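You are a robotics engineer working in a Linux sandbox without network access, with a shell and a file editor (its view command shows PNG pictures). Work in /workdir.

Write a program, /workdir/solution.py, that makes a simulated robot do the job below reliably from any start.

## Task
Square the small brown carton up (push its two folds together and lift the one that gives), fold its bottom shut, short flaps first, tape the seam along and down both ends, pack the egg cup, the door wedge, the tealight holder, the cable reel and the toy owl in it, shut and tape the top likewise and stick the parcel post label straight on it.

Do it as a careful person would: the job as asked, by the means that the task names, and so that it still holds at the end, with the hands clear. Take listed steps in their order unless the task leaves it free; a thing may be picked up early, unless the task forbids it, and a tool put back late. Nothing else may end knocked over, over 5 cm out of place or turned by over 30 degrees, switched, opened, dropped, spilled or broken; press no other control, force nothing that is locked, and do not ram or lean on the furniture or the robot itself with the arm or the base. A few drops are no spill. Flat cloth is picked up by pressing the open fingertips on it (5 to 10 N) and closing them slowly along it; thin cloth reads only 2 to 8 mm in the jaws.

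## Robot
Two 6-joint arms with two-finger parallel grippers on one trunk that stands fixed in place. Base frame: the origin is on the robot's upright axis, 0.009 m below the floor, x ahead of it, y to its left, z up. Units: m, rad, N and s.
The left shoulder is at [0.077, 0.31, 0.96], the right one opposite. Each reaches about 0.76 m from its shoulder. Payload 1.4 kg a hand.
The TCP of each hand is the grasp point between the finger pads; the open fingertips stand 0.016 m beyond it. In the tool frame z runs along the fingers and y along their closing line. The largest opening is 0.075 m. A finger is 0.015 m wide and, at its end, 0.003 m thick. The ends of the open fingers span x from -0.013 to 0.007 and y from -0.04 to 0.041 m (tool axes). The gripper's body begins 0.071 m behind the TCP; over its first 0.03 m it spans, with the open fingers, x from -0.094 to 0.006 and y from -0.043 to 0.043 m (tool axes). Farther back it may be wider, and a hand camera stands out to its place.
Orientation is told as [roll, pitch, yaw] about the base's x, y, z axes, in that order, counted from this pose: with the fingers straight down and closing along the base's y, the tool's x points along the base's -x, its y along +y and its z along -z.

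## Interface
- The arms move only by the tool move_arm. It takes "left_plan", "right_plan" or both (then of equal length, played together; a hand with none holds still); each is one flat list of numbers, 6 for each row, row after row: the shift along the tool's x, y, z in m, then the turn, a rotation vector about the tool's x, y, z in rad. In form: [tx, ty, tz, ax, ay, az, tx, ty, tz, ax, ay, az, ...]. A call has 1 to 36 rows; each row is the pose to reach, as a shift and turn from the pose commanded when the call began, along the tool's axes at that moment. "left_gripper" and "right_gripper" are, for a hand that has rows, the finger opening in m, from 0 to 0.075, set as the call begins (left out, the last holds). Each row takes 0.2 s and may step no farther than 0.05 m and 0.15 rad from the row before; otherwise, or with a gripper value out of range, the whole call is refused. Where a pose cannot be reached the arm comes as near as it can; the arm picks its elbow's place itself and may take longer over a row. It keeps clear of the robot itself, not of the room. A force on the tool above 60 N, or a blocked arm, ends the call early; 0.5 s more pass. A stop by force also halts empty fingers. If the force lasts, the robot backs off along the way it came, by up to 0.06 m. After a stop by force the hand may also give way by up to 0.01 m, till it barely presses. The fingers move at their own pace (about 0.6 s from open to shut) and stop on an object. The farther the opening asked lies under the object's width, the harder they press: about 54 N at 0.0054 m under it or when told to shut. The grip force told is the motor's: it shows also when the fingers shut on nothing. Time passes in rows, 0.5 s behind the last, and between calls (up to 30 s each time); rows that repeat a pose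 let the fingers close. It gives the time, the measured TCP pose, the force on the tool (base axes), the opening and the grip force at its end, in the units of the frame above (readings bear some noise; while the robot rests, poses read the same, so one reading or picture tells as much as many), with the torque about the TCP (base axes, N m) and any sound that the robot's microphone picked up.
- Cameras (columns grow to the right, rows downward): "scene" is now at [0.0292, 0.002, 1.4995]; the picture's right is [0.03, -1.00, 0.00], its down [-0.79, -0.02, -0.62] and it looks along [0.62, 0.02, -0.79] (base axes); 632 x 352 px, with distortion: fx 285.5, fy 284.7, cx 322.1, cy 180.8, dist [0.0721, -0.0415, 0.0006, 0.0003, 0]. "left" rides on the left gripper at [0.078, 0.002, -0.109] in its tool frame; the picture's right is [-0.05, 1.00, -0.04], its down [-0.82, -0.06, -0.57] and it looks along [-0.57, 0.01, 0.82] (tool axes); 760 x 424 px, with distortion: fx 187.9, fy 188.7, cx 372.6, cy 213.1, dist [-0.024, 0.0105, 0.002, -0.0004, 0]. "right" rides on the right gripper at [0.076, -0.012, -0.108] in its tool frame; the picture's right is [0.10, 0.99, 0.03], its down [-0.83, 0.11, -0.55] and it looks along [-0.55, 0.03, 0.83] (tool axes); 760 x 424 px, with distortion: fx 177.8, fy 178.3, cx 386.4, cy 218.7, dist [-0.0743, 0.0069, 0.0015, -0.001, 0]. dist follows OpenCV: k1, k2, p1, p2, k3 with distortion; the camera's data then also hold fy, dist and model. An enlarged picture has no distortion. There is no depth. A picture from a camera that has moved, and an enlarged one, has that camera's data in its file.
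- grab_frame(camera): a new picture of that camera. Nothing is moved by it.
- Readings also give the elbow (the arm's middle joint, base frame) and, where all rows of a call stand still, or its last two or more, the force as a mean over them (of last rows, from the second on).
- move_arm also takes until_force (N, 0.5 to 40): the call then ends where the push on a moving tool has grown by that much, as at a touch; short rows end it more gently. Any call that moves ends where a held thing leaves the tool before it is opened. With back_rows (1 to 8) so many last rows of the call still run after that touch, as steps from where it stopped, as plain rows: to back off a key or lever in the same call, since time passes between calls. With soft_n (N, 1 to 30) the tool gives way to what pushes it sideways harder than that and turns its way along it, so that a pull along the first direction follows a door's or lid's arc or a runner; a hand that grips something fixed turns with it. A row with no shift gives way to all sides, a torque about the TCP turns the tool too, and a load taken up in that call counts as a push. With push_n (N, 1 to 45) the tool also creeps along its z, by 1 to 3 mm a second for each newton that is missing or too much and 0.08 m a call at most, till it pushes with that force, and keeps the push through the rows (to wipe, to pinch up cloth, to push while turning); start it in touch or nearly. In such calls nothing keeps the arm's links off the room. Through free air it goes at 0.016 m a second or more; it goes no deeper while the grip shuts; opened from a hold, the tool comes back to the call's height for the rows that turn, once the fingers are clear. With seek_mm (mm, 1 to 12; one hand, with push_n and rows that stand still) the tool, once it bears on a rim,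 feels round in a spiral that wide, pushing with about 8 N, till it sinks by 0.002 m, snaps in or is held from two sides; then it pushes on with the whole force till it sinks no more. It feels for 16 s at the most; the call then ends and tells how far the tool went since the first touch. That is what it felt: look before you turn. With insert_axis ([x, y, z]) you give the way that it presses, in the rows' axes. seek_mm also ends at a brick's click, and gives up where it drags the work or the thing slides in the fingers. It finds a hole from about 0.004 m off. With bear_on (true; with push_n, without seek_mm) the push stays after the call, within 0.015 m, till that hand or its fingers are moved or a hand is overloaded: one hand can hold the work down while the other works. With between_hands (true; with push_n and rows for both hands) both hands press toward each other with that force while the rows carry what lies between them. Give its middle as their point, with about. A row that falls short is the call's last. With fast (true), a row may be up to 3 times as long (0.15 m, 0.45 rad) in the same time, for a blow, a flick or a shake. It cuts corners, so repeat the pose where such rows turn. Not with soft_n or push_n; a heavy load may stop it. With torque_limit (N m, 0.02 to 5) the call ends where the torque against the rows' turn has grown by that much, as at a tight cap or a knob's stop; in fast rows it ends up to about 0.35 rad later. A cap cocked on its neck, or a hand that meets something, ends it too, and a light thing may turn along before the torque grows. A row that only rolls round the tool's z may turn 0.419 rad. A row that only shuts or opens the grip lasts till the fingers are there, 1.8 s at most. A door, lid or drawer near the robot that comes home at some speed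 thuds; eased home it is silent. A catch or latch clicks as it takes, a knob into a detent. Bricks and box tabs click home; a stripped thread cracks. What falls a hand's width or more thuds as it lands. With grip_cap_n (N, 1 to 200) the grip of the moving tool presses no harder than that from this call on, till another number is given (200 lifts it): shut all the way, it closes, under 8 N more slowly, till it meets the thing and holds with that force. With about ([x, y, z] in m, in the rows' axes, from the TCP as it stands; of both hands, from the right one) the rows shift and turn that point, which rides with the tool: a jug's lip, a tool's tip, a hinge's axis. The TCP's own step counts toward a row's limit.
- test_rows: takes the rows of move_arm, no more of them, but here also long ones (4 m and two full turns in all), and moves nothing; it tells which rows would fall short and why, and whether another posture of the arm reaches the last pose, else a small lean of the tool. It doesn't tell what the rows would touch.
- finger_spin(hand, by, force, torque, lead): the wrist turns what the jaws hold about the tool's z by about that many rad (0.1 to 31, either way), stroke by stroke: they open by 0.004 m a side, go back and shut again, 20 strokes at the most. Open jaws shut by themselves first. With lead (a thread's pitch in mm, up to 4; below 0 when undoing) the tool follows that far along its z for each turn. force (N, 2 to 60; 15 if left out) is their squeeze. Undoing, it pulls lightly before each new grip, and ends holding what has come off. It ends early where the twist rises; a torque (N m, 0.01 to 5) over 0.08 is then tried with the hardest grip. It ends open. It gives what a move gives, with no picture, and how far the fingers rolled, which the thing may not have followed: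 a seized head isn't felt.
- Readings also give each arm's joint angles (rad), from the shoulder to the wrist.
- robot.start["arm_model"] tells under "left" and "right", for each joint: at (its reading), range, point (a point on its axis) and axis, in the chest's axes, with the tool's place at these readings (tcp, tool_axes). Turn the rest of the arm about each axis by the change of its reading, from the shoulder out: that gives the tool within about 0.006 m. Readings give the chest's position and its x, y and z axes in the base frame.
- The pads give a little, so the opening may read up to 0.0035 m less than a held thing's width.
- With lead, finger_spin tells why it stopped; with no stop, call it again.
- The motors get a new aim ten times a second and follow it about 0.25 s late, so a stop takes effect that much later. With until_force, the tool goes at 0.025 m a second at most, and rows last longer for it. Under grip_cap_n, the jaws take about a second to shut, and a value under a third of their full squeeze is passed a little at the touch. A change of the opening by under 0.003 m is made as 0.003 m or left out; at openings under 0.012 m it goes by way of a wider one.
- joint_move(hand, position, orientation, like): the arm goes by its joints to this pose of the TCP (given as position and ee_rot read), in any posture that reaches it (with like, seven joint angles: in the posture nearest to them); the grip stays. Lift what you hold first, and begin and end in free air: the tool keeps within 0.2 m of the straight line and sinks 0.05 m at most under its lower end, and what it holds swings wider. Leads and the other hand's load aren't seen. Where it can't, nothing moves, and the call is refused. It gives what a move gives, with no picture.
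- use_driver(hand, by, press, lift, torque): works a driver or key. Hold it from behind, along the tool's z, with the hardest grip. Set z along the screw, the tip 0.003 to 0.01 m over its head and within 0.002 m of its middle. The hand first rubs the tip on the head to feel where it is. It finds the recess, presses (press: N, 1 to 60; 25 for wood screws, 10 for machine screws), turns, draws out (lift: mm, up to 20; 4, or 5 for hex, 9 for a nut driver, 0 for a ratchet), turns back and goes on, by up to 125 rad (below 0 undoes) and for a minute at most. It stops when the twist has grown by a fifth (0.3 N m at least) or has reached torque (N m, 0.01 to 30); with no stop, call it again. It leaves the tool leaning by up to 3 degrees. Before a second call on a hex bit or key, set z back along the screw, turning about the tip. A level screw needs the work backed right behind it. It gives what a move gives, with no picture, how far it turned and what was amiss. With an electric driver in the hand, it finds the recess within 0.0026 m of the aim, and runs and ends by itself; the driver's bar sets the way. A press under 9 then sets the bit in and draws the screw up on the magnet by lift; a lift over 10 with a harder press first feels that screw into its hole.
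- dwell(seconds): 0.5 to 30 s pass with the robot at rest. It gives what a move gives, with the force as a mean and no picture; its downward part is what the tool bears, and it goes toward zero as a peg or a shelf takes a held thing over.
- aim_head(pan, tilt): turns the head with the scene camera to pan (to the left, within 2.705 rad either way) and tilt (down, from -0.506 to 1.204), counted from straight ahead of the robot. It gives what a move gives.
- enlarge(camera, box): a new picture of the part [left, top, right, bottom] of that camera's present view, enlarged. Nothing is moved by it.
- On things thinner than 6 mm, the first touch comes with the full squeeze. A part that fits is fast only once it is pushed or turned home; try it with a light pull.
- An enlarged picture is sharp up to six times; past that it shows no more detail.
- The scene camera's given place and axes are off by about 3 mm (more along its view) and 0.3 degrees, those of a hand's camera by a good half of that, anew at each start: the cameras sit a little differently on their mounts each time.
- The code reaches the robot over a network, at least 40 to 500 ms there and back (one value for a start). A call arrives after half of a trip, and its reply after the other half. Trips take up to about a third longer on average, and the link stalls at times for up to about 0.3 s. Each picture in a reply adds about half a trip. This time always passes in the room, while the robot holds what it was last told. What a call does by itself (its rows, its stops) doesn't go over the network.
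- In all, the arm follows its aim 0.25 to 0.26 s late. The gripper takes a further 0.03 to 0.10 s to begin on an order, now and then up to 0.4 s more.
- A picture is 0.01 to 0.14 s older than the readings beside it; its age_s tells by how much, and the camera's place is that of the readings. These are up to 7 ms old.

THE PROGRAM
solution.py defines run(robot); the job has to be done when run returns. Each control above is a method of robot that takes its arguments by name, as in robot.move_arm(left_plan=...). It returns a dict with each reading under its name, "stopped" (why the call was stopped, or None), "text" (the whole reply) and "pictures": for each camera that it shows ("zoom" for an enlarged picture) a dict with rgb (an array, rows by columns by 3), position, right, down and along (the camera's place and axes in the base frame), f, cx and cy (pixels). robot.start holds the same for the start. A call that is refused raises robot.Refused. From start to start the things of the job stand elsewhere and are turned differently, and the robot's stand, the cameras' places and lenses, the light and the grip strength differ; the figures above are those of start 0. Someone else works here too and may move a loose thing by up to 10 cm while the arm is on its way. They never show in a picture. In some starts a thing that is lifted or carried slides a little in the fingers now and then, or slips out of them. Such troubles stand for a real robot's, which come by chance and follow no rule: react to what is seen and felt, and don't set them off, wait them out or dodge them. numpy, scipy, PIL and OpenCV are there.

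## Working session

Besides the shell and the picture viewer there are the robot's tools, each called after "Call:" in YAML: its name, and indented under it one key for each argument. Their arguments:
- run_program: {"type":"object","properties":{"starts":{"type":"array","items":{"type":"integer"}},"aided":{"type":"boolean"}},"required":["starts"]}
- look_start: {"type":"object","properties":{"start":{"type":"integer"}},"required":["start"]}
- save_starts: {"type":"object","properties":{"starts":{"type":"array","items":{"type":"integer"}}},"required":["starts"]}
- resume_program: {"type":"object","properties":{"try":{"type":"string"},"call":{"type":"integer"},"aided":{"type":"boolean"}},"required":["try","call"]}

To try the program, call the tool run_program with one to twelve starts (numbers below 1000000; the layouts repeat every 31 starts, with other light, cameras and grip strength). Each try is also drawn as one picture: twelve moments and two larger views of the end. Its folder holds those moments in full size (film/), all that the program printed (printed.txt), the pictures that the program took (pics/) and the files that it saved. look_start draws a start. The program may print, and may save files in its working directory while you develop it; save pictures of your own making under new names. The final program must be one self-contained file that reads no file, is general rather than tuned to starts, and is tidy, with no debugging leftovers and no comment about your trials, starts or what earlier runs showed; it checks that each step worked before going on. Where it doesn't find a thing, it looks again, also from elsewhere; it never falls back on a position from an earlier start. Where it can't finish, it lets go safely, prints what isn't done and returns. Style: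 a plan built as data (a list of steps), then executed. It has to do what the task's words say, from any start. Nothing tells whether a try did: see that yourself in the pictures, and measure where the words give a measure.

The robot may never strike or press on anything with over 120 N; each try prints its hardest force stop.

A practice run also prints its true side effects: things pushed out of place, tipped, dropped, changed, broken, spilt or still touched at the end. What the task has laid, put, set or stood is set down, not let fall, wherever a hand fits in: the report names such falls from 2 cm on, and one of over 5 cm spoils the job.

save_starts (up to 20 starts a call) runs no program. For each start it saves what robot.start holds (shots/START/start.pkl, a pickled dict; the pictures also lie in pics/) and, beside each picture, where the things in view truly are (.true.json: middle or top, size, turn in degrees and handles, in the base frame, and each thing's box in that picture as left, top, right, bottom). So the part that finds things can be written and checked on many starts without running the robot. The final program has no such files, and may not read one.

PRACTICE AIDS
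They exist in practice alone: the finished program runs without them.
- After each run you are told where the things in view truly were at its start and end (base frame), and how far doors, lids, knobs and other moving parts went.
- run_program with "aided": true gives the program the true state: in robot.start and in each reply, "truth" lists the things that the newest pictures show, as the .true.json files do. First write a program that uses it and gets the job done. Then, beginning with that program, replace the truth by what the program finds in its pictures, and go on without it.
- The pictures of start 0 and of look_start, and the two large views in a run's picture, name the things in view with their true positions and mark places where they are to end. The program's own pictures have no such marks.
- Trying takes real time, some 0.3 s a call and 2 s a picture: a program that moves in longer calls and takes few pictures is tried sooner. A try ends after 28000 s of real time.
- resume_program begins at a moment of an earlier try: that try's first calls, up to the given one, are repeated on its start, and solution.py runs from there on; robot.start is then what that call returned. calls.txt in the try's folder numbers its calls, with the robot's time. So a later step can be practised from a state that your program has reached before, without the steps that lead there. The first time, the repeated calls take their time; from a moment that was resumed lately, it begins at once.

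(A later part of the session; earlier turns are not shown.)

```bash
cd /workdir && cat src/kin.py src/rig.py
```

```text
import copy
import itertools
import math

import cv2
import numpy as np
from scipy.optimize import least_squares
from scipy.spatial.transform import Rotation

# ---------------------------------------------------------------- geometry

AHEAD, LEFT, UP = np.eye(3)
R_DOWN = np.diag([-1.0, 1.0, -1.0])
DEG = math.pi / 180
HANDS = ('left', 'right')
OTHER = {'left': 'right', 'right': 'left'}


class Failed(Exception):
    """A step could not be done."""


def vec(*a):
    return np.array(a, float)


def norm(v):
    return np.linalg.norm(v, axis=-1)


def unit(v):
    v = np.asarray(v, float)
    return v / np.maximum(norm(v), 1e-12)[..., None]


def rotv(v):
    return cv2.Rodrigues(np.asarray(v, float))[0]


def rot(axis, angle):
    return rotv(np.asarray(axis, float) * float(angle))


def rlog(R):
    return Rotation.from_matrix(R).as_rotvec()


def spins(axis, angles):
    """Rotations about one coordinate axis, for an array of angles."""
    i, j = (axis + 1) % 3, (axis + 2) % 3
    R = np.zeros(np.shape(angles) + (3, 3))
    R[..., axis, axis] = 1
    R[..., i, i] = R[..., j, j] = np.cos(angles)
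    R[..., j, i] = np.sin(angles)
    R[..., i, j] = -R[..., j, i]
    return R


def from_rpy(rpy):
    return Rotation.from_euler('xyz', rpy).as_matrix() @ R_DOWN


def to_rpy(R):
    return Rotation.from_matrix(R @ R_DOWN).as_euler('xyz')


def axes(z, x):
    """Tool axes with the fingers along z and the camera's side toward x."""
    z = unit(z)
    y = unit(np.cross(z, x))
    return np.column_stack([np.cross(y, z), y, z])


def heading(yaw):
    return vec(math.cos(yaw), math.sin(yaw), 0)


def bearing(v):
    return math.atan2(v[1], v[0])


def leaning(toward, tilt):
    """The downward direction, tilted toward a level one."""
    return math.sin(tilt) * np.asarray(toward) - math.cos(tilt) * UP


def wrap(angle, period=2 * math.pi):
    return (angle + period / 2) % period - period / 2


class Pose:
    """A place and three axes (the columns of R)."""

    def __init__(self, p, R=None):
        self.p = np.array(p, float)
        self.R = np.eye(3) if R is None else np.array(R, float)

    def __mul__(self, other):
        return Pose(self.p + self.R @ other.p, self.R @ other.R)

    def inv(self):
        return Pose(-self.R.T @ self.p, self.R.T)

    def at(self, *local):
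        return np.asarray(local[0] if len(local) == 1 else local, float) @ self.R.T + self.p

    def local(self, points):
        return (np.asarray(points, float) - self.p) @ self.R

    def moved(self, shift):
        return Pose(self.p + shift, self.R)

    def back(self, distance):
        return Pose(self.p - distance * self.R[:, 2], self.R)

    def turned(self, axis, angle, about=None):
        R = rot(axis, angle)
        about = self.p if about is None else about
        return Pose(about + R @ (self.p - about), R @ self.R)

    def toward(self, other, share):
        return Pose(self.p + share * (other.p - self.p), rotv(share * rlog(other.R @ self.R.T)) @ self.R)

    def angle_to(self, other):
        return float(norm(rlog(other.R @ self.R.T)))


class Box:
    """A block, given by the pose of its middle and its half sizes."""
    SIGNS = np.array(list(itertools.product((-1, 1), repeat=3)), float)

    def __init__(self, pose, half):
        self.pose, self.half = pose, np.array(half, float)

    def corners(self):
        return self.pose.at(self.SIGNS * self.half)

    def distance(self, points):
        d = np.abs(self.pose.local(points)) - self.half
        return norm(np.maximum(d, 0)) + np.minimum(d.max(-1), 0)


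# ---------------------------------------------------------------- the arms

class Arm:
    """An arm's kinematics. Its joints: swivel, shoulder, elbow, wrist pitch, wrist yaw and roll."""
    LINKS = np.array([[0.02, 0, 0], [0, 0, 0.264], [0.245, 0, 0.06], [0, 0, -0.074], [0, 0, 0], [-0.044, 0, -0.1663]])
    SHAFTS = (2, 1, 1, 1, 0, 2)
    ZERO = vec(0, 0, 1, 1, 0, 0) * math.pi / 2
    LOW = vec(-2.5, -1.536, 0.035, -1.536, -1.536, -2.059)
    HIGH = vec(2.5, 2.059, 3.054, 1.536, 1.536, 2.059)
    STIFFNESS = vec(80, 80, 80, 10, 10, 10)
    FRICTION = vec(0.3, 1.2, 0.8, 0.05, 0.07, 0.04)
    # balls (x, y, z, radius) that cover a finger and the rest of the hand, in the tool's axes
    FINGER = np.array([[0, .002, .011, .006], [-.004, .003, -.001, .009], [-.001, .006, -.018, .010],
                       [-.018, .005, -.014, .010], [-.005, .009, -.036, .013], [-.033, .008, -.03, .012],
                       [-.008, .014, -.058, .016], [-.048, .012, -.048, .014], [-.072, .014, -.066, .016]])
    HAND = np.array([[x, y, -.088, .02] for x in (-.008, -.043, -.078) for y in (-.027, 0, .027)] +
                    [[-.044, 0, -.12, .032], [-.044, 0, -.166, .045], [.015, 0, -.125, .012],
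                     [.045, 0, -.125, .012], [.085, 0, -.122, .028]])

    def __init__(self, hand):
        self.side = 1 if hand == 'right' else -1
        self.shift = np.zeros(3)

    @property
    def base(self):
        return vec(0.06, -0.3 * self.side, 0.96) + self.shift

    def joints(self, reading):
        s = self.side
        return vec(s * reading[0], reading[1], reading[3], reading[4], s * (math.pi / 2 - reading[5]), -s * reading[6])

    def chain(self, q):
        """The tool's place and axes, and each joint's place and shaft; q may be an array of postures."""
        q = np.asarray(q, float) - self.ZERO
        p, R = self.base + np.zeros(q.shape[:-1] + (3,)), np.eye(3)
        points, shafts = [], []
        for i, shaft in enumerate(self.SHAFTS):
            R = R @ spins(shaft, q[..., i])
            points.append(p)
            shafts.append(R[..., shaft])
            p = p + R @ self.LINKS[i]
        return p, R @ R_DOWN, np.stack(points, -2), np.stack(shafts, -2)

    def forward(self, q):
        return Pose(*self.chain(q)[:2])

    def inverse(self, poses):
        """The postures for a list of poses, and the room (rad) that each has to the arm's limits."""
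        return self.solve(np.array([pose.p for pose in poses]), np.array([pose.R for pose in poses]))

    def solve(self, p, R):
        R = R @ R_DOWN
        wrist = p - R @ self.LINKS[5] - self.base
        swivel = np.arctan2(wrist[:, 1], wrist[:, 0])
        M = spins(2, -swivel) @ R
        pitch = wrap(np.arctan2(M[:, 0, 2], M[:, 2, 2]) + 1.0) - 1.0
        link = -self.LINKS[3, 2]
        out = norm(wrist[:, :2]) - self.LINKS[0, 0] + link * np.sin(pitch)
        up = wrist[:, 2] + link * np.cos(pitch)
        upper, fore = self.LINKS[1, 2], norm(self.LINKS[2])
        cosine = (out ** 2 + up ** 2 - upper ** 2 - fore ** 2) / (2 * upper * fore)
        bend = np.arccos(np.clip(cosine, -1, 1))
        shoulder = np.arctan2(out, up) - np.arctan2(fore * np.sin(bend), upper + fore * np.cos(bend))
        elbow = bend + math.atan2(self.LINKS[2, 2], self.LINKS[2, 0])
        q = np.column_stack([swivel, shoulder, elbow, pitch + math.pi - shoulder - elbow,
                             -np.arcsin(np.clip(M[:, 1, 2], -1, 1)), np.arctan2(M[:, 1, 0], M[:, 1, 1])])
        stretch = 8 * (upper + fore - np.hypot(out, up))
        return q, np.minimum(np.minimum(q - self.LOW, self.HIGH - q).min(1), stretch)

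    def torques(self, q, force, point):
        """What the joints must give for the tool to exert this force at a point given in its own axes."""
        p, R, points, shafts = self.chain(q)
        at = p + np.einsum('...ij,...j->...i', R, point)
        return np.einsum('...ji,...i->...j', np.cross(shafts, at[..., None, :] - points), force)

    def balls(self, q, opening, held=None):
        """Middles and radii of balls that cover the fingers (first), the hand, what it holds and the links."""
        p, R, points, _ = self.chain(q)
        finger = self.FINGER + [0, opening / 2, 0, 0]
        local = np.vstack([finger, finger * [1, -1, 1, 1], self.HAND] + ([] if held is None else [held]))
        middles = [p[..., None, :] + np.einsum('...ij,kj->...ki', R, local[:, :3])]
        for joint, shares in ((1, (0.5, 0.75, 1.0)), (2, (0.25, 0.5, 0.75, 1.0))):
            a, b = points[..., joint, None, :], points[..., joint + 1, None, :]
            middles.append(a + vec(*shares)[:, None] * (b - a))
        return np.concatenate(middles, -2), np.r_[local[:, 3], .045, .045, .06, .065, .05, .04, .045]
from kin import *  # LOCAL


class View:
    """A picture with its camera."""

    def __init__(self, d):
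        self.rgb = np.ascontiguousarray(d['rgb']).astype(np.uint8)
        u, _, vt = np.linalg.svd(np.column_stack([d['right'], d['down'], d['along']]))
        self.pose = Pose(d['position'], u @ vt)
        self.K = np.array([[d['f'], 0, d['cx'] - 0.5], [0, d.get('fy', d['f']), d['cy'] - 0.5], [0, 0, 1.0]])
        self.dist = np.array(d.get('dist', np.zeros(5)), float)
        self.h, self.w = self.rgb.shape[:2]

    def project(self, points, pose=None):
        c = (pose or self.pose).local(points)
        z = np.maximum(c[..., 2], 1e-4)
        x, y = c[..., 0] / z, c[..., 1] / z
        k1, k2, p1, p2, k3 = self.dist
        r2 = np.minimum(x * x + y * y, 6.0)
        g = 1 + r2 * (k1 + r2 * (k2 + r2 * k3))
        xd = x * g + 2 * p1 * x * y + p2 * (r2 + 2 * x * x)
        yd = y * g + p1 * (r2 + 2 * y * y) + 2 * p2 * x * y
        return np.stack([self.K[0, 0] * xd + self.K[0, 2], self.K[1, 1] * yd + self.K[1, 2]], -1)

    def shows(self, points, rim=4):
        uv = self.project(points)
        return (self.pose.local(points)[..., 2] > 0.02) & np.all((uv > rim) & (uv < [self.w - rim, self.h - rim]), -1)

    def rays(self, pixels):
        pixels = np.asarray(pixels, float)
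        n = cv2.undistortPointsIter(pixels.reshape(-1, 1, 2), self.K, self.dist, None, None,
                                    (cv2.TERM_CRITERIA_COUNT, 30, 0)).reshape(-1, 2)
        return (np.c_[n, np.ones(len(n))] @ self.pose.R.T).reshape(pixels.shape[:-1] + (3,))

    def on_level(self, pixels, z):
        d = self.rays(pixels)
        return self.pose.p + d * ((z - self.pose.p[2]) / d[..., 2])[..., None]


class Aim(Pose):
    """A pose of the tool, with the force that it is to exert at a point given in its own axes."""

    def __init__(self, pose, force=None, point=None):
        super().__init__(pose.p, pose.R)
        self.force = np.array(getattr(pose, 'force', (0, 0, 0)) if force is None else force, float)
        self.point = np.array(getattr(pose, 'point', (0, 0, 0.013)) if point is None else point, float)

    def toward(self, other, share):
        return Aim(super().toward(other, share), self.force + share * (other.force - self.force), other.point)


class Rig:
    """The robot's controls, in true poses of the base frame."""

    def __init__(self, robot):
        self.robot = robot
        self.now = robot.start
        self.arm = {h: Arm(h) for h in HANDS}
        self.offset = {h: np.zeros(6) for h in HANDS}
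        self.lens = {h: Pose(np.zeros(3)) for h in HANDS}
        self.payload = {h: (0.0, np.zeros(3)) for h in HANDS}
        self.held = {h: None for h in HANDS}
        self.obstacles = {'stand': [Box(Pose([0.045, 0, 0.6]), (0.115, 0.41, 0.295)),
                                    Box(Pose([-0.04, 0, 1.2]), (0.05, 0.05, 0.4))]}
        self.sent = {h: self.reading(h) for h in HANDS}
        self.aim = {h: Aim(self.pose(h)) for h in HANDS}

    def reading(self, hand):
        return Pose(self.now[hand + '_position'], from_rpy(self.now[hand + '_ee_rot']))

    def read_joints(self, hand):
        return self.arm[hand].joints(self.now[hand + '_joint angles'])

    def joints(self, hand):
        return self.read_joints(hand) + self.offset[hand]

    def pose(self, hand):
        return self.arm[hand].forward(self.joints(hand))

    def width(self, hand):
        return self.now[hand + '_gripper_width']

    def force(self, hand):
        """What the tool exerts at its aim's point, reckoned from how far the soft joints have given way."""
        arm, q, (weight, middle) = self.arm[hand], self.joints(hand), self.payload[hand]
        sent = arm.inverse([self.sent[hand].moved(arm.shift)])[0][0] + self.offset[hand]
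        torques = (sent - q) * arm.STIFFNESS - arm.torques(q, weight * UP, middle)
        levers = np.column_stack([arm.torques(q, way, self.aim[hand].point) for way in np.eye(3)])
        return np.linalg.lstsq(levers / arm.FRICTION[:, None], torques / arm.FRICTION, rcond=None)[0]

    def call(self, name, **arguments):
        reply = getattr(self.robot, name)(**arguments)
        if 'left_position' in reply:
            self.now = reply
        return reply

    def look(self, camera, box=None):
        """A new picture, or an enlarged part of it."""
        if box is None:
            view = View(self.call('grab_frame', camera=camera)['pictures'][camera])
        else:
            view = View(self.call('enlarge', camera=camera, box=[int(round(b)) for b in box])['pictures']['zoom'])
        if camera in HANDS:
            view.mount = self.reading(camera).inv() * view.pose
            view.pose = self.pose(camera) * self.lens[camera] * view.mount
        view.arms = tuple(np.concatenate(part) for part in zip(*(self.balls(h) for h in HANDS)))
        return view

    def balls(self, hand, q=None, opening=None):
        return self.arm[hand].balls(self.joints(hand) if q is None else q,
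                                    self.width(hand) if opening is None else opening, self.held[hand])

    def room(self, hand, q, opening=None, ignore=(), other=None):
        """For each of these postures, how far the arm stays from the obstacles, the other arm and itself."""
        middles, radii = self.balls(hand, q, opening)
        gaps = [box.distance(middles) for name, boxes in self.obstacles.items() if name not in ignore for box in boxes]
        if 'arm' not in ignore:
            theirs, sizes = self.balls(OTHER[hand], other)
            gaps.append((norm(middles[:, :, None] - theirs[..., None, :, :]) - sizes).min(-1))
        own = norm(middles[:, 31:-7, None] - middles[:, None, -7:-2]) - radii[31:-7, None] - radii[-7:-2]
        return np.minimum((np.min(gaps, 0) - radii).min(1), own.min((1, 2)) + 0.02)

    def route(self, hand, start, goal, opening=None, margin=0.02):
        """Postures that lead from start to goal clear of everything: two random trees, then short cuts."""
        ends = np.array([start, goal])
        at_ends = np.minimum(self.room(hand, ends, opening) - 0.002, margin)
        weights = vec(1, 1, 1, 0.6, 0.6, 0.4)

        def line(a, b):
            return np.linspace(a, b, 2 + int(np.abs((b - a) * weights).sum() / 0.06))

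        def clear(a, b):
            q = line(a, b)
            need = (at_ends + 0.04 * norm((q[:, None] - ends) * weights)).min(1)
            return np.all(self.room(hand, q, opening) >= np.minimum(need, margin))

        random = np.random.default_rng(0)
        low, high = np.maximum(Arm.LOW + [0, .3, .5, .1, .1, .1], ends.min(0) - 0.9), np.minimum(Arm.HIGH - .1, ends.max(0) + 0.9)
        trees, way = ([[start]], [[goal]]), [start, goal] if clear(start, goal) else None
        for attempt in range(0 if way else 1500):
            mine, theirs = trees if attempt % 2 else trees[::-1]
            target = low + (high - low) * random.random(6)
            branch = min(mine, key=lambda b: norm((b[-1] - target) * weights))
            new = branch[-1] + (target - branch[-1]) * min(1, random.uniform(0.1, 0.6) / norm((target - branch[-1]) * weights))
            if clear(branch[-1], new):
                mine.append(branch + [new])
                facing = min(theirs, key=lambda b: norm((b[-1] - new) * weights))
                if clear(new, facing[-1]):
                    way = (mine[-1] + facing[::-1])[::1 if attempt % 2 else -1]
                    break
        if way is None:
            raise Failed('the %s arm finds no free way' % hand)
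        for _ in range(40 if len(way) > 2 else 0):
            i, j = sorted(random.choice(len(way) - 1, 2, replace=False))
            a, b = (way[k] + random.random() * (way[k + 1] - way[k]) for k in (i, j))
            if clear(a, b):
                way[i + 1:j + 1] = [a, b]
        return np.vstack([np.linspace(a, b, 2 + int(np.abs(b - a).max() / 0.1))[1:] for a, b in zip(way, way[1:])])

    def travel(self, hand, goal, opening=None):
        """Goes through free air to a pose, and sets the fingers on the way."""
        arm = self.arm[hand]
        q, slack = arm.inverse([self.aim[hand], goal])
        if slack[1] < 0:
            raise Failed('the %s arm cannot reach there' % hand)
        way = self.route(hand, q[0], q[1], max(self.width(hand), opening or 0))
        path = [arm.forward(posture) for posture in way[:-1]] + [goal]
        stopped = self.move({hand: path}, None if opening is None else {hand: opening}, step=0.048, turn=0.14, rest=1)
        if stopped:
            raise Failed('the %s arm was stopped on its way: %s' % (hand, stopped))

    def commands(self, hand, aims):
        """The poses to send so that the soft joints come to rest at these aims."""
        arm = self.arm[hand]
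        q, slack = arm.inverse(aims)
        if slack.min() < -0.05:
            raise Failed('the %s arm cannot reach there' % hand)
        weight, middle = self.payload[hand]
        torques = arm.torques(q, np.array([a.force for a in aims]), np.array([a.point for a in aims]))
        torques += arm.torques(q, weight * UP, middle)
        q = q - self.offset[hand] + torques / arm.STIFFNESS
        q = np.clip(q, arm.LOW + [.01, .01, .3, .01, .01, .01], arm.HIGH - 0.01)
        return [Pose(p - arm.shift, R) for p, R in zip(*arm.chain(q)[:2])]

    def jump(self, hand, pose):
        """Goes to a pose by the joints; this also tells exactly what the arm was last sent."""
        sent = self.commands(hand, [Aim(pose)])[0]
        self.call('joint_move', hand=hand, position=sent.p.tolist(), orientation=to_rpy(sent.R).tolist())
        self.sent[hand], self.aim[hand] = sent, Aim(pose)

    def move(self, paths, grips=None, step=0.03, turn=0.12, rest=0, **options):
        """Plays the hands' lists of aims together; tells why it stopped, if it did."""
        paths = {h: [Aim(a) for a in (p if isinstance(p, list) else [p])] for h, p in paths.items()}
        rows = {h: [] for h in paths}
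        last = {h: self.aim[h] for h in paths}
        for i in range(max(len(p) for p in paths.values())):
            goal = {h: p[min(i, len(p) - 1)] for h, p in paths.items()}
            for h, part in self.divide(last, goal, step, turn).items():
                rows[h] += part
            last = goal
        rows = {h: self.commands(h, rows[h]) for h in paths}
        sends = {h: [self.sent[h]] for h in paths}
        for goal in zip(*rows.values()):
            for h, part in self.divide({h: sends[h][-1] for h in paths}, dict(zip(rows, goal)), 0.048, 0.14).items():
                sends[h] += part
        sends = {h: s[1:] + s[-1:] * rest for h, s in sends.items()}
        for first in range(0, len(sends[h]), 36):
            arguments = dict(options)
            for h in paths:
                steps = [self.sent[h].inv() * s for s in sends[h][first:first + 36]]
                arguments[h + '_plan'] = [float(v) for s in steps for v in (*s.p, *rlog(s.R))]
                if grips and h in grips and first == 0:
                    arguments[h + '_gripper'] = float(grips[h])
            reply = self.call('move_arm', **arguments)
            stopped = reply['stopped'] or ('out of reach' if 'out of reach' in reply['text'] else None)
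            for h in paths:
                self.sent[h] = self.reading(h) if stopped else sends[h][first:first + 36][-1]
                self.aim[h] = Aim(self.pose(h)) if stopped else last[h]
            if stopped:
                return stopped
        return None

    @staticmethod
    def divide(starts, goals, step, turn):
        """Equally many rows for each hand, none longer than this step and turn."""
        n = max(max(norm(goals[h].p - starts[h].p) / step, starts[h].angle_to(goals[h]) / turn,
                    norm(Aim(goals[h]).force - Aim(starts[h]).force) / 2.5) for h in goals)
        n = max(1, math.ceil(n - 1e-6))
        return {h: [starts[h].toward(goals[h], (k + 1) / n) for k in range(n)] for h in goals}

    def grip(self, hand, width, rows=4, **options):
        return self.move({hand: [self.aim[hand]] * rows}, {hand: width}, **options)
```

```bash
cd /workdir && cat src/see.py src/calib.py src/touch.py src/dev.py
```

```text
from rig import *  # LOCAL

# ---------------------------------------------------------------- the carton and how it is seen


class Carton:
    """The carton about its middle: x along it, z toward its top. Flaps: [bottom, top][-x, +x, -y, +y]."""
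    LENGTH, WIDTH, HEIGHT, FLAP, BOARD = 0.22, 0.15, 0.101, 0.0757, 0.0035

    def __init__(self, pose, corner=2 * DEG, flaps=None):
        self.pose, self.corner = pose, corner
        self.flaps = np.zeros((2, 4)) if flaps is None else np.array(flaps, float)

    def panels(self):
        """Each wall, followed by its bottom flap and its top flap."""
        along = vec(self.LENGTH / 2, 0, 0)
        across = self.WIDTH / 2 * vec(-math.cos(self.corner), math.sin(self.corner), 0)
        boxes = []
        for i, (middle, span) in enumerate(((-along, -across), (along, across), (-across, along), (across, -along))):
            x = unit(span)
            out = np.cross(x, UP)
            wall = self.pose * Pose(middle + out * self.BOARD / 2, np.column_stack([x, -out, UP]))
            rim = self.HEIGHT / 2 - (self.BOARD if i < 2 else 0)
            boxes.append(Box(wall, (norm(span), self.BOARD / 2, rim)))
            for end, angle in zip((-1, 1), self.flaps[:, i]):
                flap = wall * Pose(end * rim * UP, rot(AHEAD, -end * angle)) * Pose(end * self.FLAP / 2 * UP)
                boxes.append(Box(flap, (norm(span) - 0.003, self.BOARD / 2, self.FLAP / 2)))
        return boxes


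def ray_depths(eye, rays, boxes):
    """How far along each ray it meets the first of these boxes."""
    nearest = np.full(len(rays), np.inf)
    for box in boxes:
        start, d = box.pose.local(eye), rays @ box.pose.R + 1e-12
        a, b = (-box.half - start) / d, (box.half - start) / d
        enter, leave = np.minimum(a, b).max(1), np.maximum(a, b).min(1)
        nearest = np.where((enter < leave) & (enter > 0), np.minimum(nearest, enter), nearest)
    return nearest


def hidden(view, points):
    """Which points the robot's arms hide in this picture."""
    middles, radii = view.arms
    d, m = points - view.pose.p, middles - view.pose.p
    along = unit(d) @ m.T
    return ((norm(m) ** 2 - along ** 2 < (radii + 0.004) ** 2) & (along > 0) & (along < norm(d)[:, None])
            & (norm(m) > radii + 0.04)).any(1)


def sample(image, pixels):
    pixels = np.asarray(pixels, np.float32)
    flat = pixels.reshape(len(pixels), -1, 2)
    values = cv2.remap(image, flat[..., 0], flat[..., 1], cv2.INTER_LINEAR, borderMode=cv2.BORDER_REPLICATE)
    return values.reshape(pixels.shape[:-1] + image.shape[2:])


def table_colour(view, level):
    points = np.array([(x, y, level) for x in np.arange(0.36, 0.9, 0.015) for y in np.arange(-0.65, 0.4, 0.015)])
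    points = points[view.shows(points) & ~hidden(view, points)]
    colours = sample(view.rgb, view.project(points)) + 1.0 if len(points) > 20 else view.rgb[::8, ::8].reshape(-1, 3) + 1.0
    tint = colours[:, 0] / colours[:, 2]
    return np.median(colours[np.abs(tint - np.percentile(tint, 25)) < 0.08], 0)


def warmth(view, level):
    """A picture that is bright on cardboard and about zero on the table and all that is grey."""
    if not hasattr(view, 'warm'):
        grey = table_colour(view, level)
        rgb = cv2.GaussianBlur(view.rgb.astype(np.float32), (0, 0), 0.7)
        view.warm = rgb[..., 0] - np.float32(grey[0] / grey[2]) * rgb[..., 2]
    return view.warm


def outline(view, boxes, spacing=0.008):
    """Points of the boxes' silhouette: each one's box, its place on that box and the outward way in the picture."""
    owners, places, tangents, outward = [], [], [], []
    for k, box in enumerate(boxes):
        eye = box.pose.local(view.pose.p)
        for axis, si, sj in itertools.product((0, 2), (-1, 1), (-1, 1)):
            i, j = (axis + 1) % 3, (axis + 2) % 3
            if (si * eye[i] > box.half[i]) != (sj * eye[j] > box.half[j]):
                n = max(2, int(2 * box.half[axis] / spacing))
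                edge = np.zeros((n, 3))
                edge[:, axis], edge[:, i], edge[:, j] = (np.arange(n) * 2 + 1) / n - 1, si, sj
                owners += [k] * n
                places.append(edge * box.half)
                tangents += [box.pose.R[:, axis]] * n
                outward += [si * box.pose.R[:, i] + sj * box.pose.R[:, j]] * n
    owners, places = np.array(owners), np.vstack(places)
    points = on_boxes(boxes, owners, places)
    pixels = view.project(points)
    normals = unit(view.project(points + 1e-4 * np.array(tangents)) - pixels) @ [[0, 1], [-1, 0]]
    normals *= np.sign(((view.project(points + 1e-4 * np.array(outward)) - pixels) * normals).sum(1))[:, None]
    keep = view.shows(points) & ~hidden(view, points)
    for gap in (0.3, 2, 5):
        keep &= np.isinf(ray_depths(view.pose.p, view.rays(pixels + gap * normals), boxes))
    return owners[keep], places[keep], normals[keep]


def on_boxes(boxes, owners, places):
    R, p = np.array([b.pose.R for b in boxes]), np.array([b.pose.p for b in boxes])
    return np.einsum('nij,nj->ni', R[owners], places) + p[owners]


def match_outline(view, image, boxes, reach):
    """Seeks, within this many pixels of the silhouette, where the picture falls off to the background."""
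    owners, places, normals = outline(view, boxes)
    if not len(owners):
        return owners, places, normals, normals, 0
    pixels = view.project(on_boxes(boxes, owners, places))
    half = int(np.clip(reach / 4, 2, 6))
    steps = np.arange(-int(reach) - half - 1, int(reach) + half + 2)
    profiles = sample(image, pixels[:, None] + steps[:, None] * normals[:, None])
    level = max(np.percentile(profiles[:, :half], 60), 8.0)
    profiles = np.clip(profiles / level, -0.15, 1.4)
    kernel = np.r_[np.ones(half), 0, -np.ones(half)].astype(np.float32) / half
    fall = cv2.filter2D(profiles, -1, kernel[None])[:, half:-half]
    steps = steps[half:-half]
    best = (fall * (1 - 0.4 * (steps / reach) ** 2))[:, 1:-1].argmax(1) + 1
    a, b, c = (fall[np.arange(len(fall)), best + k] for k in (-1, 0, 1))
    shift = steps[best] + np.clip((c - a) / (2 * (b - np.minimum(a, c)) + 1e-6), -0.5, 0.5)
    good = (b > 0.3) & (b >= a) & (b >= c)
    return owners[good], places[good], normals[good], (pixels + shift[:, None] * normals)[good], len(good)


def misfit(view, boxes, match):
    owners, places, normals, pixels, _ = match
    return ((view.project(on_boxes(boxes, owners, places)) - pixels) * normals).sum(1)


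def fit_outline(views, level, model, spreads, reaches):
    """Varies model(x), which gives boxes and may set the views' poses, till it fits the pictures' cardboard.

    Gives x and the share of the silhouette that fits. Reaches are in rad."""
    x = np.zeros(len(spreads))
    for reach in reaches:
        boxes = model(x * spreads)
        matches = [match_outline(v, warmth(v, level), boxes, max(3.0, reach * v.K[0, 0])) for v in views]

        def residuals(x):
            boxes = model(x * spreads)
            return np.concatenate([misfit(v, boxes, m) / v.K[0, 0] for v, m in zip(views, matches)]) / (reach / 6)

        for _ in range(3):
            r = residuals(x)
            J = np.column_stack([(residuals(x + 1e-3 * e) - r) / 1e-3 for e in np.eye(len(x))])
            dx = np.zeros(len(x))
            for _ in range(4):
                w = 0.25 / (1 + (r + J @ dx) ** 2)
                dx = -np.linalg.solve(J.T @ (w[:, None] * J) + np.eye(len(x)), J.T @ (w * r) + x)
            x = x + dx
    return x * spreads, (np.abs(residuals(x)) < 2).sum() / max(1, sum(m[-1] for m in matches))
from see import *  # LOCAL

# ---------------------------------------------------------------- where the hands truly are

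PARK = {'left': Pose([0.10, 0.52, 1.0], from_rpy([0, 0, 1.3])), 'right': Pose([0.10, -0.52, 1.0], from_rpy([0, 0, -1.3]))}


def flat_carton(x, y, level, yaw):
    u = heading(yaw)
    return Carton(Pose([x, y, level + 0.0061], np.column_stack([u, -UP, np.cross(UP, u)])))


def viewing_postures(rig, hand, carton, count):
    """Postures, as unlike as can be, in which the hand's camera sees most of the flat carton's rim from near by."""
    arm, view = rig.arm[hand], View(rig.robot.start['pictures'][hand])
    mount = Pose(rig.robot.start[hand + '_position'], from_rpy(rig.robot.start[hand + '_ee_rot'])).inv() * view.pose
    rim = carton.pose.at([(u, 0, v) for u in np.linspace(-.185, .185, 7) for v in (-.125, .125)] +
                         [(u, 0, v) for u in (-.185, .185) for v in (-.09, -.03, .03, .09)])
    postures = np.random.default_rng(0).uniform([-1.2, -.5, .8, -1.2, -1.2, -1.8], [1.2, 1.1, 2.6, 1.3, 1.2, 1.8], (12000, 6))
    tips = arm.chain(postures)[0] - carton.pose.p
    postures = postures[(norm(tips) < 0.42) & (tips[:, 2] > 0.1)][:2500]
    good = []
    for q in postures[rig.room(hand, postures, ignore=['arm']) > 0.055]:
        view.pose, view.arms = arm.forward(q) * mount, rig.balls(hand, q)
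        away = view.pose.p - carton.pose.p
        if norm(away) < 0.5 and unit(away)[2] > 0.55:
            good.append(((view.shows(rim, 15) & ~hidden(view, rim)).mean() - norm(away), q))
    good = np.array([q for _, q in sorted(good, key=lambda g: -g[0])[:60]])
    if len(good) < count:
        raise Failed('the %s hand finds no place to look at the carton from' % hand)
    picked = [0]
    while len(picked) < count:
        picked.append(norm((good[:, None] - good[picked]) * [2, 2, 2, 1, 1, .7]).min(1).argmax())
    return sorted(good[picked], key=lambda q: q[5])


def fit_arm(hand, views, carton, level):
    """The joint offsets, shift and camera mount with which all these pictures show the carton where it is."""
    arm, boxes = Arm(hand), carton.panels()

    def model(x):
        arm.shift = x[6:9]
        for view in views:
            view.pose = arm.forward(view.q + x[:6]) * Pose(x[9:12], rotv(x[12:])) * view.mount
            view.arms = arm.balls(view.q + x[:6], view.opening)
        return boxes

    spreads = vec(.008, .01, .012, .04, .025, .04, .012, .008, .01, .002, .002, .002, .003, .003, .003)
    return fit_outline(views, level, model, spreads, (0.2, 0.14, 0.08, 0.05, 0.03, 0.02, 0.015))


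def calibrate(rig, hand, carton, level):
    views = []
    for q in viewing_postures(rig, hand, carton, 6):
        rig.travel(hand, rig.arm[hand].forward(q))
        rig.call('dwell', seconds=0.5)
        views.append(rig.look(hand))
        views[-1].q, views[-1].opening = rig.read_joints(hand), rig.width(hand)
    x, share = fit_arm(hand, views, carton, level)
    log('calib', hand, np.round(x[:6] / DEG, 1), np.round(x[6:12] * 1000, 1), share)  # DEV
    if share < 0.6:
        raise Failed('the %s hand does not find the carton where the head saw it' % hand)
    rig.offset[hand], rig.arm[hand].shift, rig.lens[hand] = x[:6], x[6:9], Pose(x[9:12], rotv(x[12:]))
    rig.aim[hand] = Aim(rig.pose(hand))
    rig.travel(hand, PARK[hand])
from see import *  # LOCAL

# ---------------------------------------------------------------- choosing how to hold the hands

TIP = vec(0, 0, 0.011)
TIP_RADIUS = 0.006


def all_turns(spacing=14 * DEG):
    """Tool axes, evenly spread, with the fingers anywhere from straight down to level."""
    turns = []
    for tilt in np.arange(0.5, 7) * spacing:
        for yaw in np.linspace(-math.pi, math.pi, round(2 * math.pi * math.sin(tilt) / spacing), endpoint=False):
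            z = leaning(heading(yaw), tilt)
            turns += [axes(z, rot(z, roll) @ -heading(yaw)) for roll in np.arange(16) * math.pi / 8]
    return np.array(turns)


TURNS = all_turns()


class Stage:
    """The poses among which a hand may choose at one moment, their costs, and the boxes that are about then."""

    def __init__(self, p, R, boxes, opening=0.0, cost=0.0, free=2):
        self.p, self.R, self.boxes, self.opening, self.free = p, R, boxes, opening, free
        self.cost = cost + np.zeros(len(p))


def touching(point, push, boxes):
    """Any pose with the shut fingertips at this point; it is stiffest with the fingers along the push."""
    return Stage(point - TURNS @ TIP, TURNS, boxes, cost=0.3 * (1 - TURNS[:, :, 2] @ unit(push)))


def shortfall(value, wanted):
    return np.maximum(1 - value / wanted, 0) ** 2


def sift(rig, hand, stage, ignore, keep=400):
    """Keeps a stage's best poses, with their postures, balls and costs."""
    q, slack = rig.arm[hand].solve(stage.p, stage.R)
    kept = np.flatnonzero(slack > 0.02)
    if not len(kept):
        raise Failed('the %s arm cannot reach there' % hand)
    middles, radii = rig.balls(hand, q[kept], stage.opening)
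    gaps = np.min([box.distance(middles) for box in stage.boxes], 0) - radii
    gaps[:, np.r_[:stage.free, 9:9 + stage.free]] = 1
    cost = (stage.cost[kept] + 1.5 * shortfall(slack[kept], 0.3) + shortfall(gaps[:, :18].min(1), 0.008) +
            2 * shortfall(gaps[:, 18:].min(1), 0.02) + 2 * shortfall(rig.room(hand, q[kept], stage.opening, ignore), 0.02))
    best = np.argsort(cost)[:keep]
    return dict(p=stage.p[kept][best], R=stage.R[kept][best], q=q[kept][best], cost=cost[best],
                middles=middles[best], radii=radii)


def cheapest(choices, others):
    """The cheapest smooth way through the stages' choices that stays off the other arm's balls."""
    total, steps = 0, []
    for k, choice in enumerate(choices):
        if k:
            sums = total + 2 * (((choice['q'][:, None] - choices[k - 1]['q']) * [1, .5, .5, 1, 1, .6]) ** 2).sum(-1)
            steps.append(sums.argmin(1))
            total = sums.min(1)
        total = total + choice['cost']
        if others:
            middles, radii = others[k]
            gaps = (norm(choice['middles'][:, :, None] - middles) - radii).min(-1) - choice['radii']
            total = total + 3 * shortfall((gaps + 0.02 * (np.arange(gaps.shape[1]) < 18)).min(1), 0.06)
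    picks = [int(total.argmin())]
    for step in steps[::-1]:
        picks.insert(0, step[picks[0]])
    return total.min(), picks


def steer(rig, stages, ignore=()):
    """Picks a pose at each stage for one hand or both; gives them and their mean cost."""
    ignore = ('carton', *ignore) + (('arm',) if len(stages) == 2 else ())
    choices = {h: [sift(rig, h, s, ignore) for s in stages[h]] for h in stages}
    results = []
    for order in itertools.permutations(stages):
        picks, costs, others = {}, {}, None
        for h in order * len(order):
            costs[h], picks[h] = cheapest(choices[h], others)
            others = [(c['middles'][i], c['radii']) for c, i in zip(choices[h], picks[h])]
        results.append((sum(costs[h] / len(picks[h]) for h in stages), picks))
    cost, picks = min(results, key=lambda r: r[0])
    log('steer %.2f' % cost, {h: np.round([c['cost'][i] for c, i in zip(choices[h], picks[h])], 1) for h in stages})  # DEV
    return {h: [Pose(c['p'][i], c['R'][i]) for c, i in zip(choices[h], picks[h])] for h in stages}, cost
# ---- development aids (not part of the final program) ----
import pickle, json, time, glob, os
np.set_printoptions(precision=4, suppress=True, linewidth=170)
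Pose.__repr__ = lambda s: '[%.4f %.4f %.4f | %.1f %.1f %.1f]' % (*s.p, *np.degrees(to_rpy(s.R)))
_LOG = open('log.txt', 'w')
_STD = ('clock', 'left_', 'right_', 'chest', 'head pan', 'left joints allow', 'right joints allow')
_call0 = Rig.call
def log(*a):
    print(*a, file=_LOG); _LOG.flush()
def _short(n): return n.replace('small brown carton ', '').replace('small brown ', '')
def _call(self, name, **k):
    if not hasattr(self, 'n'):
        self.n = 0; self.T = {_short(t['name']): dict(t, n=0) for t in self.robot.start.get('truth', [])}
    self.n += 1
    try:
        r = _call0(self, name, **k)
    except Exception as e:
        log('#%d %s REFUSED %s' % (self.n, name, e)); raise
    extra = [l for l in r['text'].split('\n') if not l.startswith(_STD)] if name not in ('enlarge', 'grab_frame') else []
    opts = {a: (round(b, 4) if isinstance(b, float) else b) for a, b in k.items() if not a.endswith('_plan') and a not in ('position', 'orientation', 'like')}
    s = '#%d %s t=%s %s' % (self.n, name, r.get('clock'), opts or '')
    if name not in ('enlarge', 'grab_frame') and 'left_position' in r:
        for h in HANDS:
            if h + '_plan' in k or k.get('hand') == h or name == 'dwell':
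                s += '\n     %s %s F%s w%.4f' % (h[0], self.pose(h), r[h + '_wrist_force'], self.width(h))
    if extra: s += '\n     !! ' + ' | '.join(extra)
    log(s)
    for t in r.get('truth', []): self.T[_short(t['name'])] = dict(t, n=self.n)
    rec = {a: b for a, b in r.items() if a != 'pictures'}
    rec['name'] = name; rec['args'] = k; rec['n'] = self.n
    rec['cams'] = {c: {a: b for a, b in p.items() if a != 'rgb'} for c, p in r.get('pictures', {}).items()}
    rec['offset'] = {h: self.offset[h].copy() for h in HANDS}
    rec['sent'] = {h: (self.sent[h].p, self.sent[h].R) for h in HANDS}
    with open('rec.pkl', 'ab') as f: pickle.dump(rec, f)
    return r
Rig.call = _call
def truth0(robot):
    return {_short(t['name']): dict(t, n=0) for t in robot.start.get('truth', [])}
def zoom_at(g, cam, P, half, v=None):
    v = v or g.look(cam)
    c = v.project(np.asarray(P, float))
    hw = half; hh = half * v.h / v.w
    c = np.clip(c, [hw, hh], [v.w - hw, v.h - hh])
    return g.look(cam, [c[0] - hw, c[1] - hh, c[0] + hw, c[1] + hh])
def angles(g):
    return ' '.join('%s:%s%s' % (''.join(w[0] for w in n.split()), int(t['now']), '' if t['n'] >= g.n - 3 else '?') for n, t in sorted(g.T.items()) if 'now' in t)
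def _plain(o):
    if isinstance(o, dict): return {k: _plain(v) for k, v in o.items()}
    if isinstance(o, (list, tuple)): return type(o)(_plain(v) for v in o)
    if type(o).__name__ in globals() and hasattr(o, '__dict__') and not isinstance(o, type):
        return {'__cls__': type(o).__name__, **{k: _plain(v) for k, v in o.__dict__.items() if k != 'robot'}}
    return o
def _live(o):
    if isinstance(o, dict):
        d = {k: _live(v) for k, v in o.items() if k != '__cls__'}
        if '__cls__' not in o: return d
        x = object.__new__(globals()[o['__cls__']]); x.__dict__.update(d); return x
    if isinstance(o, (list, tuple)): return type(o)(_live(v) for v in o)
    return o
def checkpoint(g, state, tag=''):
    """state: anything; g is stored in it or beside it"""
    pickle.dump(_plain(state), open('ck_%d.pkl' % g.n, 'wb')); log('== CHECKPOINT', g.n, tag)
def restore(run, n):
    d = glob.glob('/workdir/runs/%s*' % run if 'start' not in run else '/workdir/runs/' + run)[0]
    k = max(k for k in (int(f.split('ck_')[1][:-4]) for f in glob.glob(d + '/ck_*')) if k <= n)
    state = _live(pickle.load(open(d + '/ck_%d.pkl' % k, 'rb'))); g = getattr(state, 'rig', state)
    with open(d + '/rec.pkl', 'rb') as f:
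        while g.n < n:
            r = pickle.load(f)
            if r['n'] <= k: continue
            g.n = r['n']
            if 'left_position' in r: g.now = r
            for t in r.get('truth', []): g.T[_short(t['name'])] = dict(t, n=g.n)
            for h in HANDS:
                if h + '_plan' in r['args']:
                    w = r['args'][h + '_plan'][-6:]; g.aim[h] = Aim(g.pose(h))
                    g.sent[h] = g.reading(h) if r['stopped'] or 'out of reach' in r['text'] else Pose(*r['sent'][h]) * Pose(w[:3], rotv(w[3:]))
    return state
```

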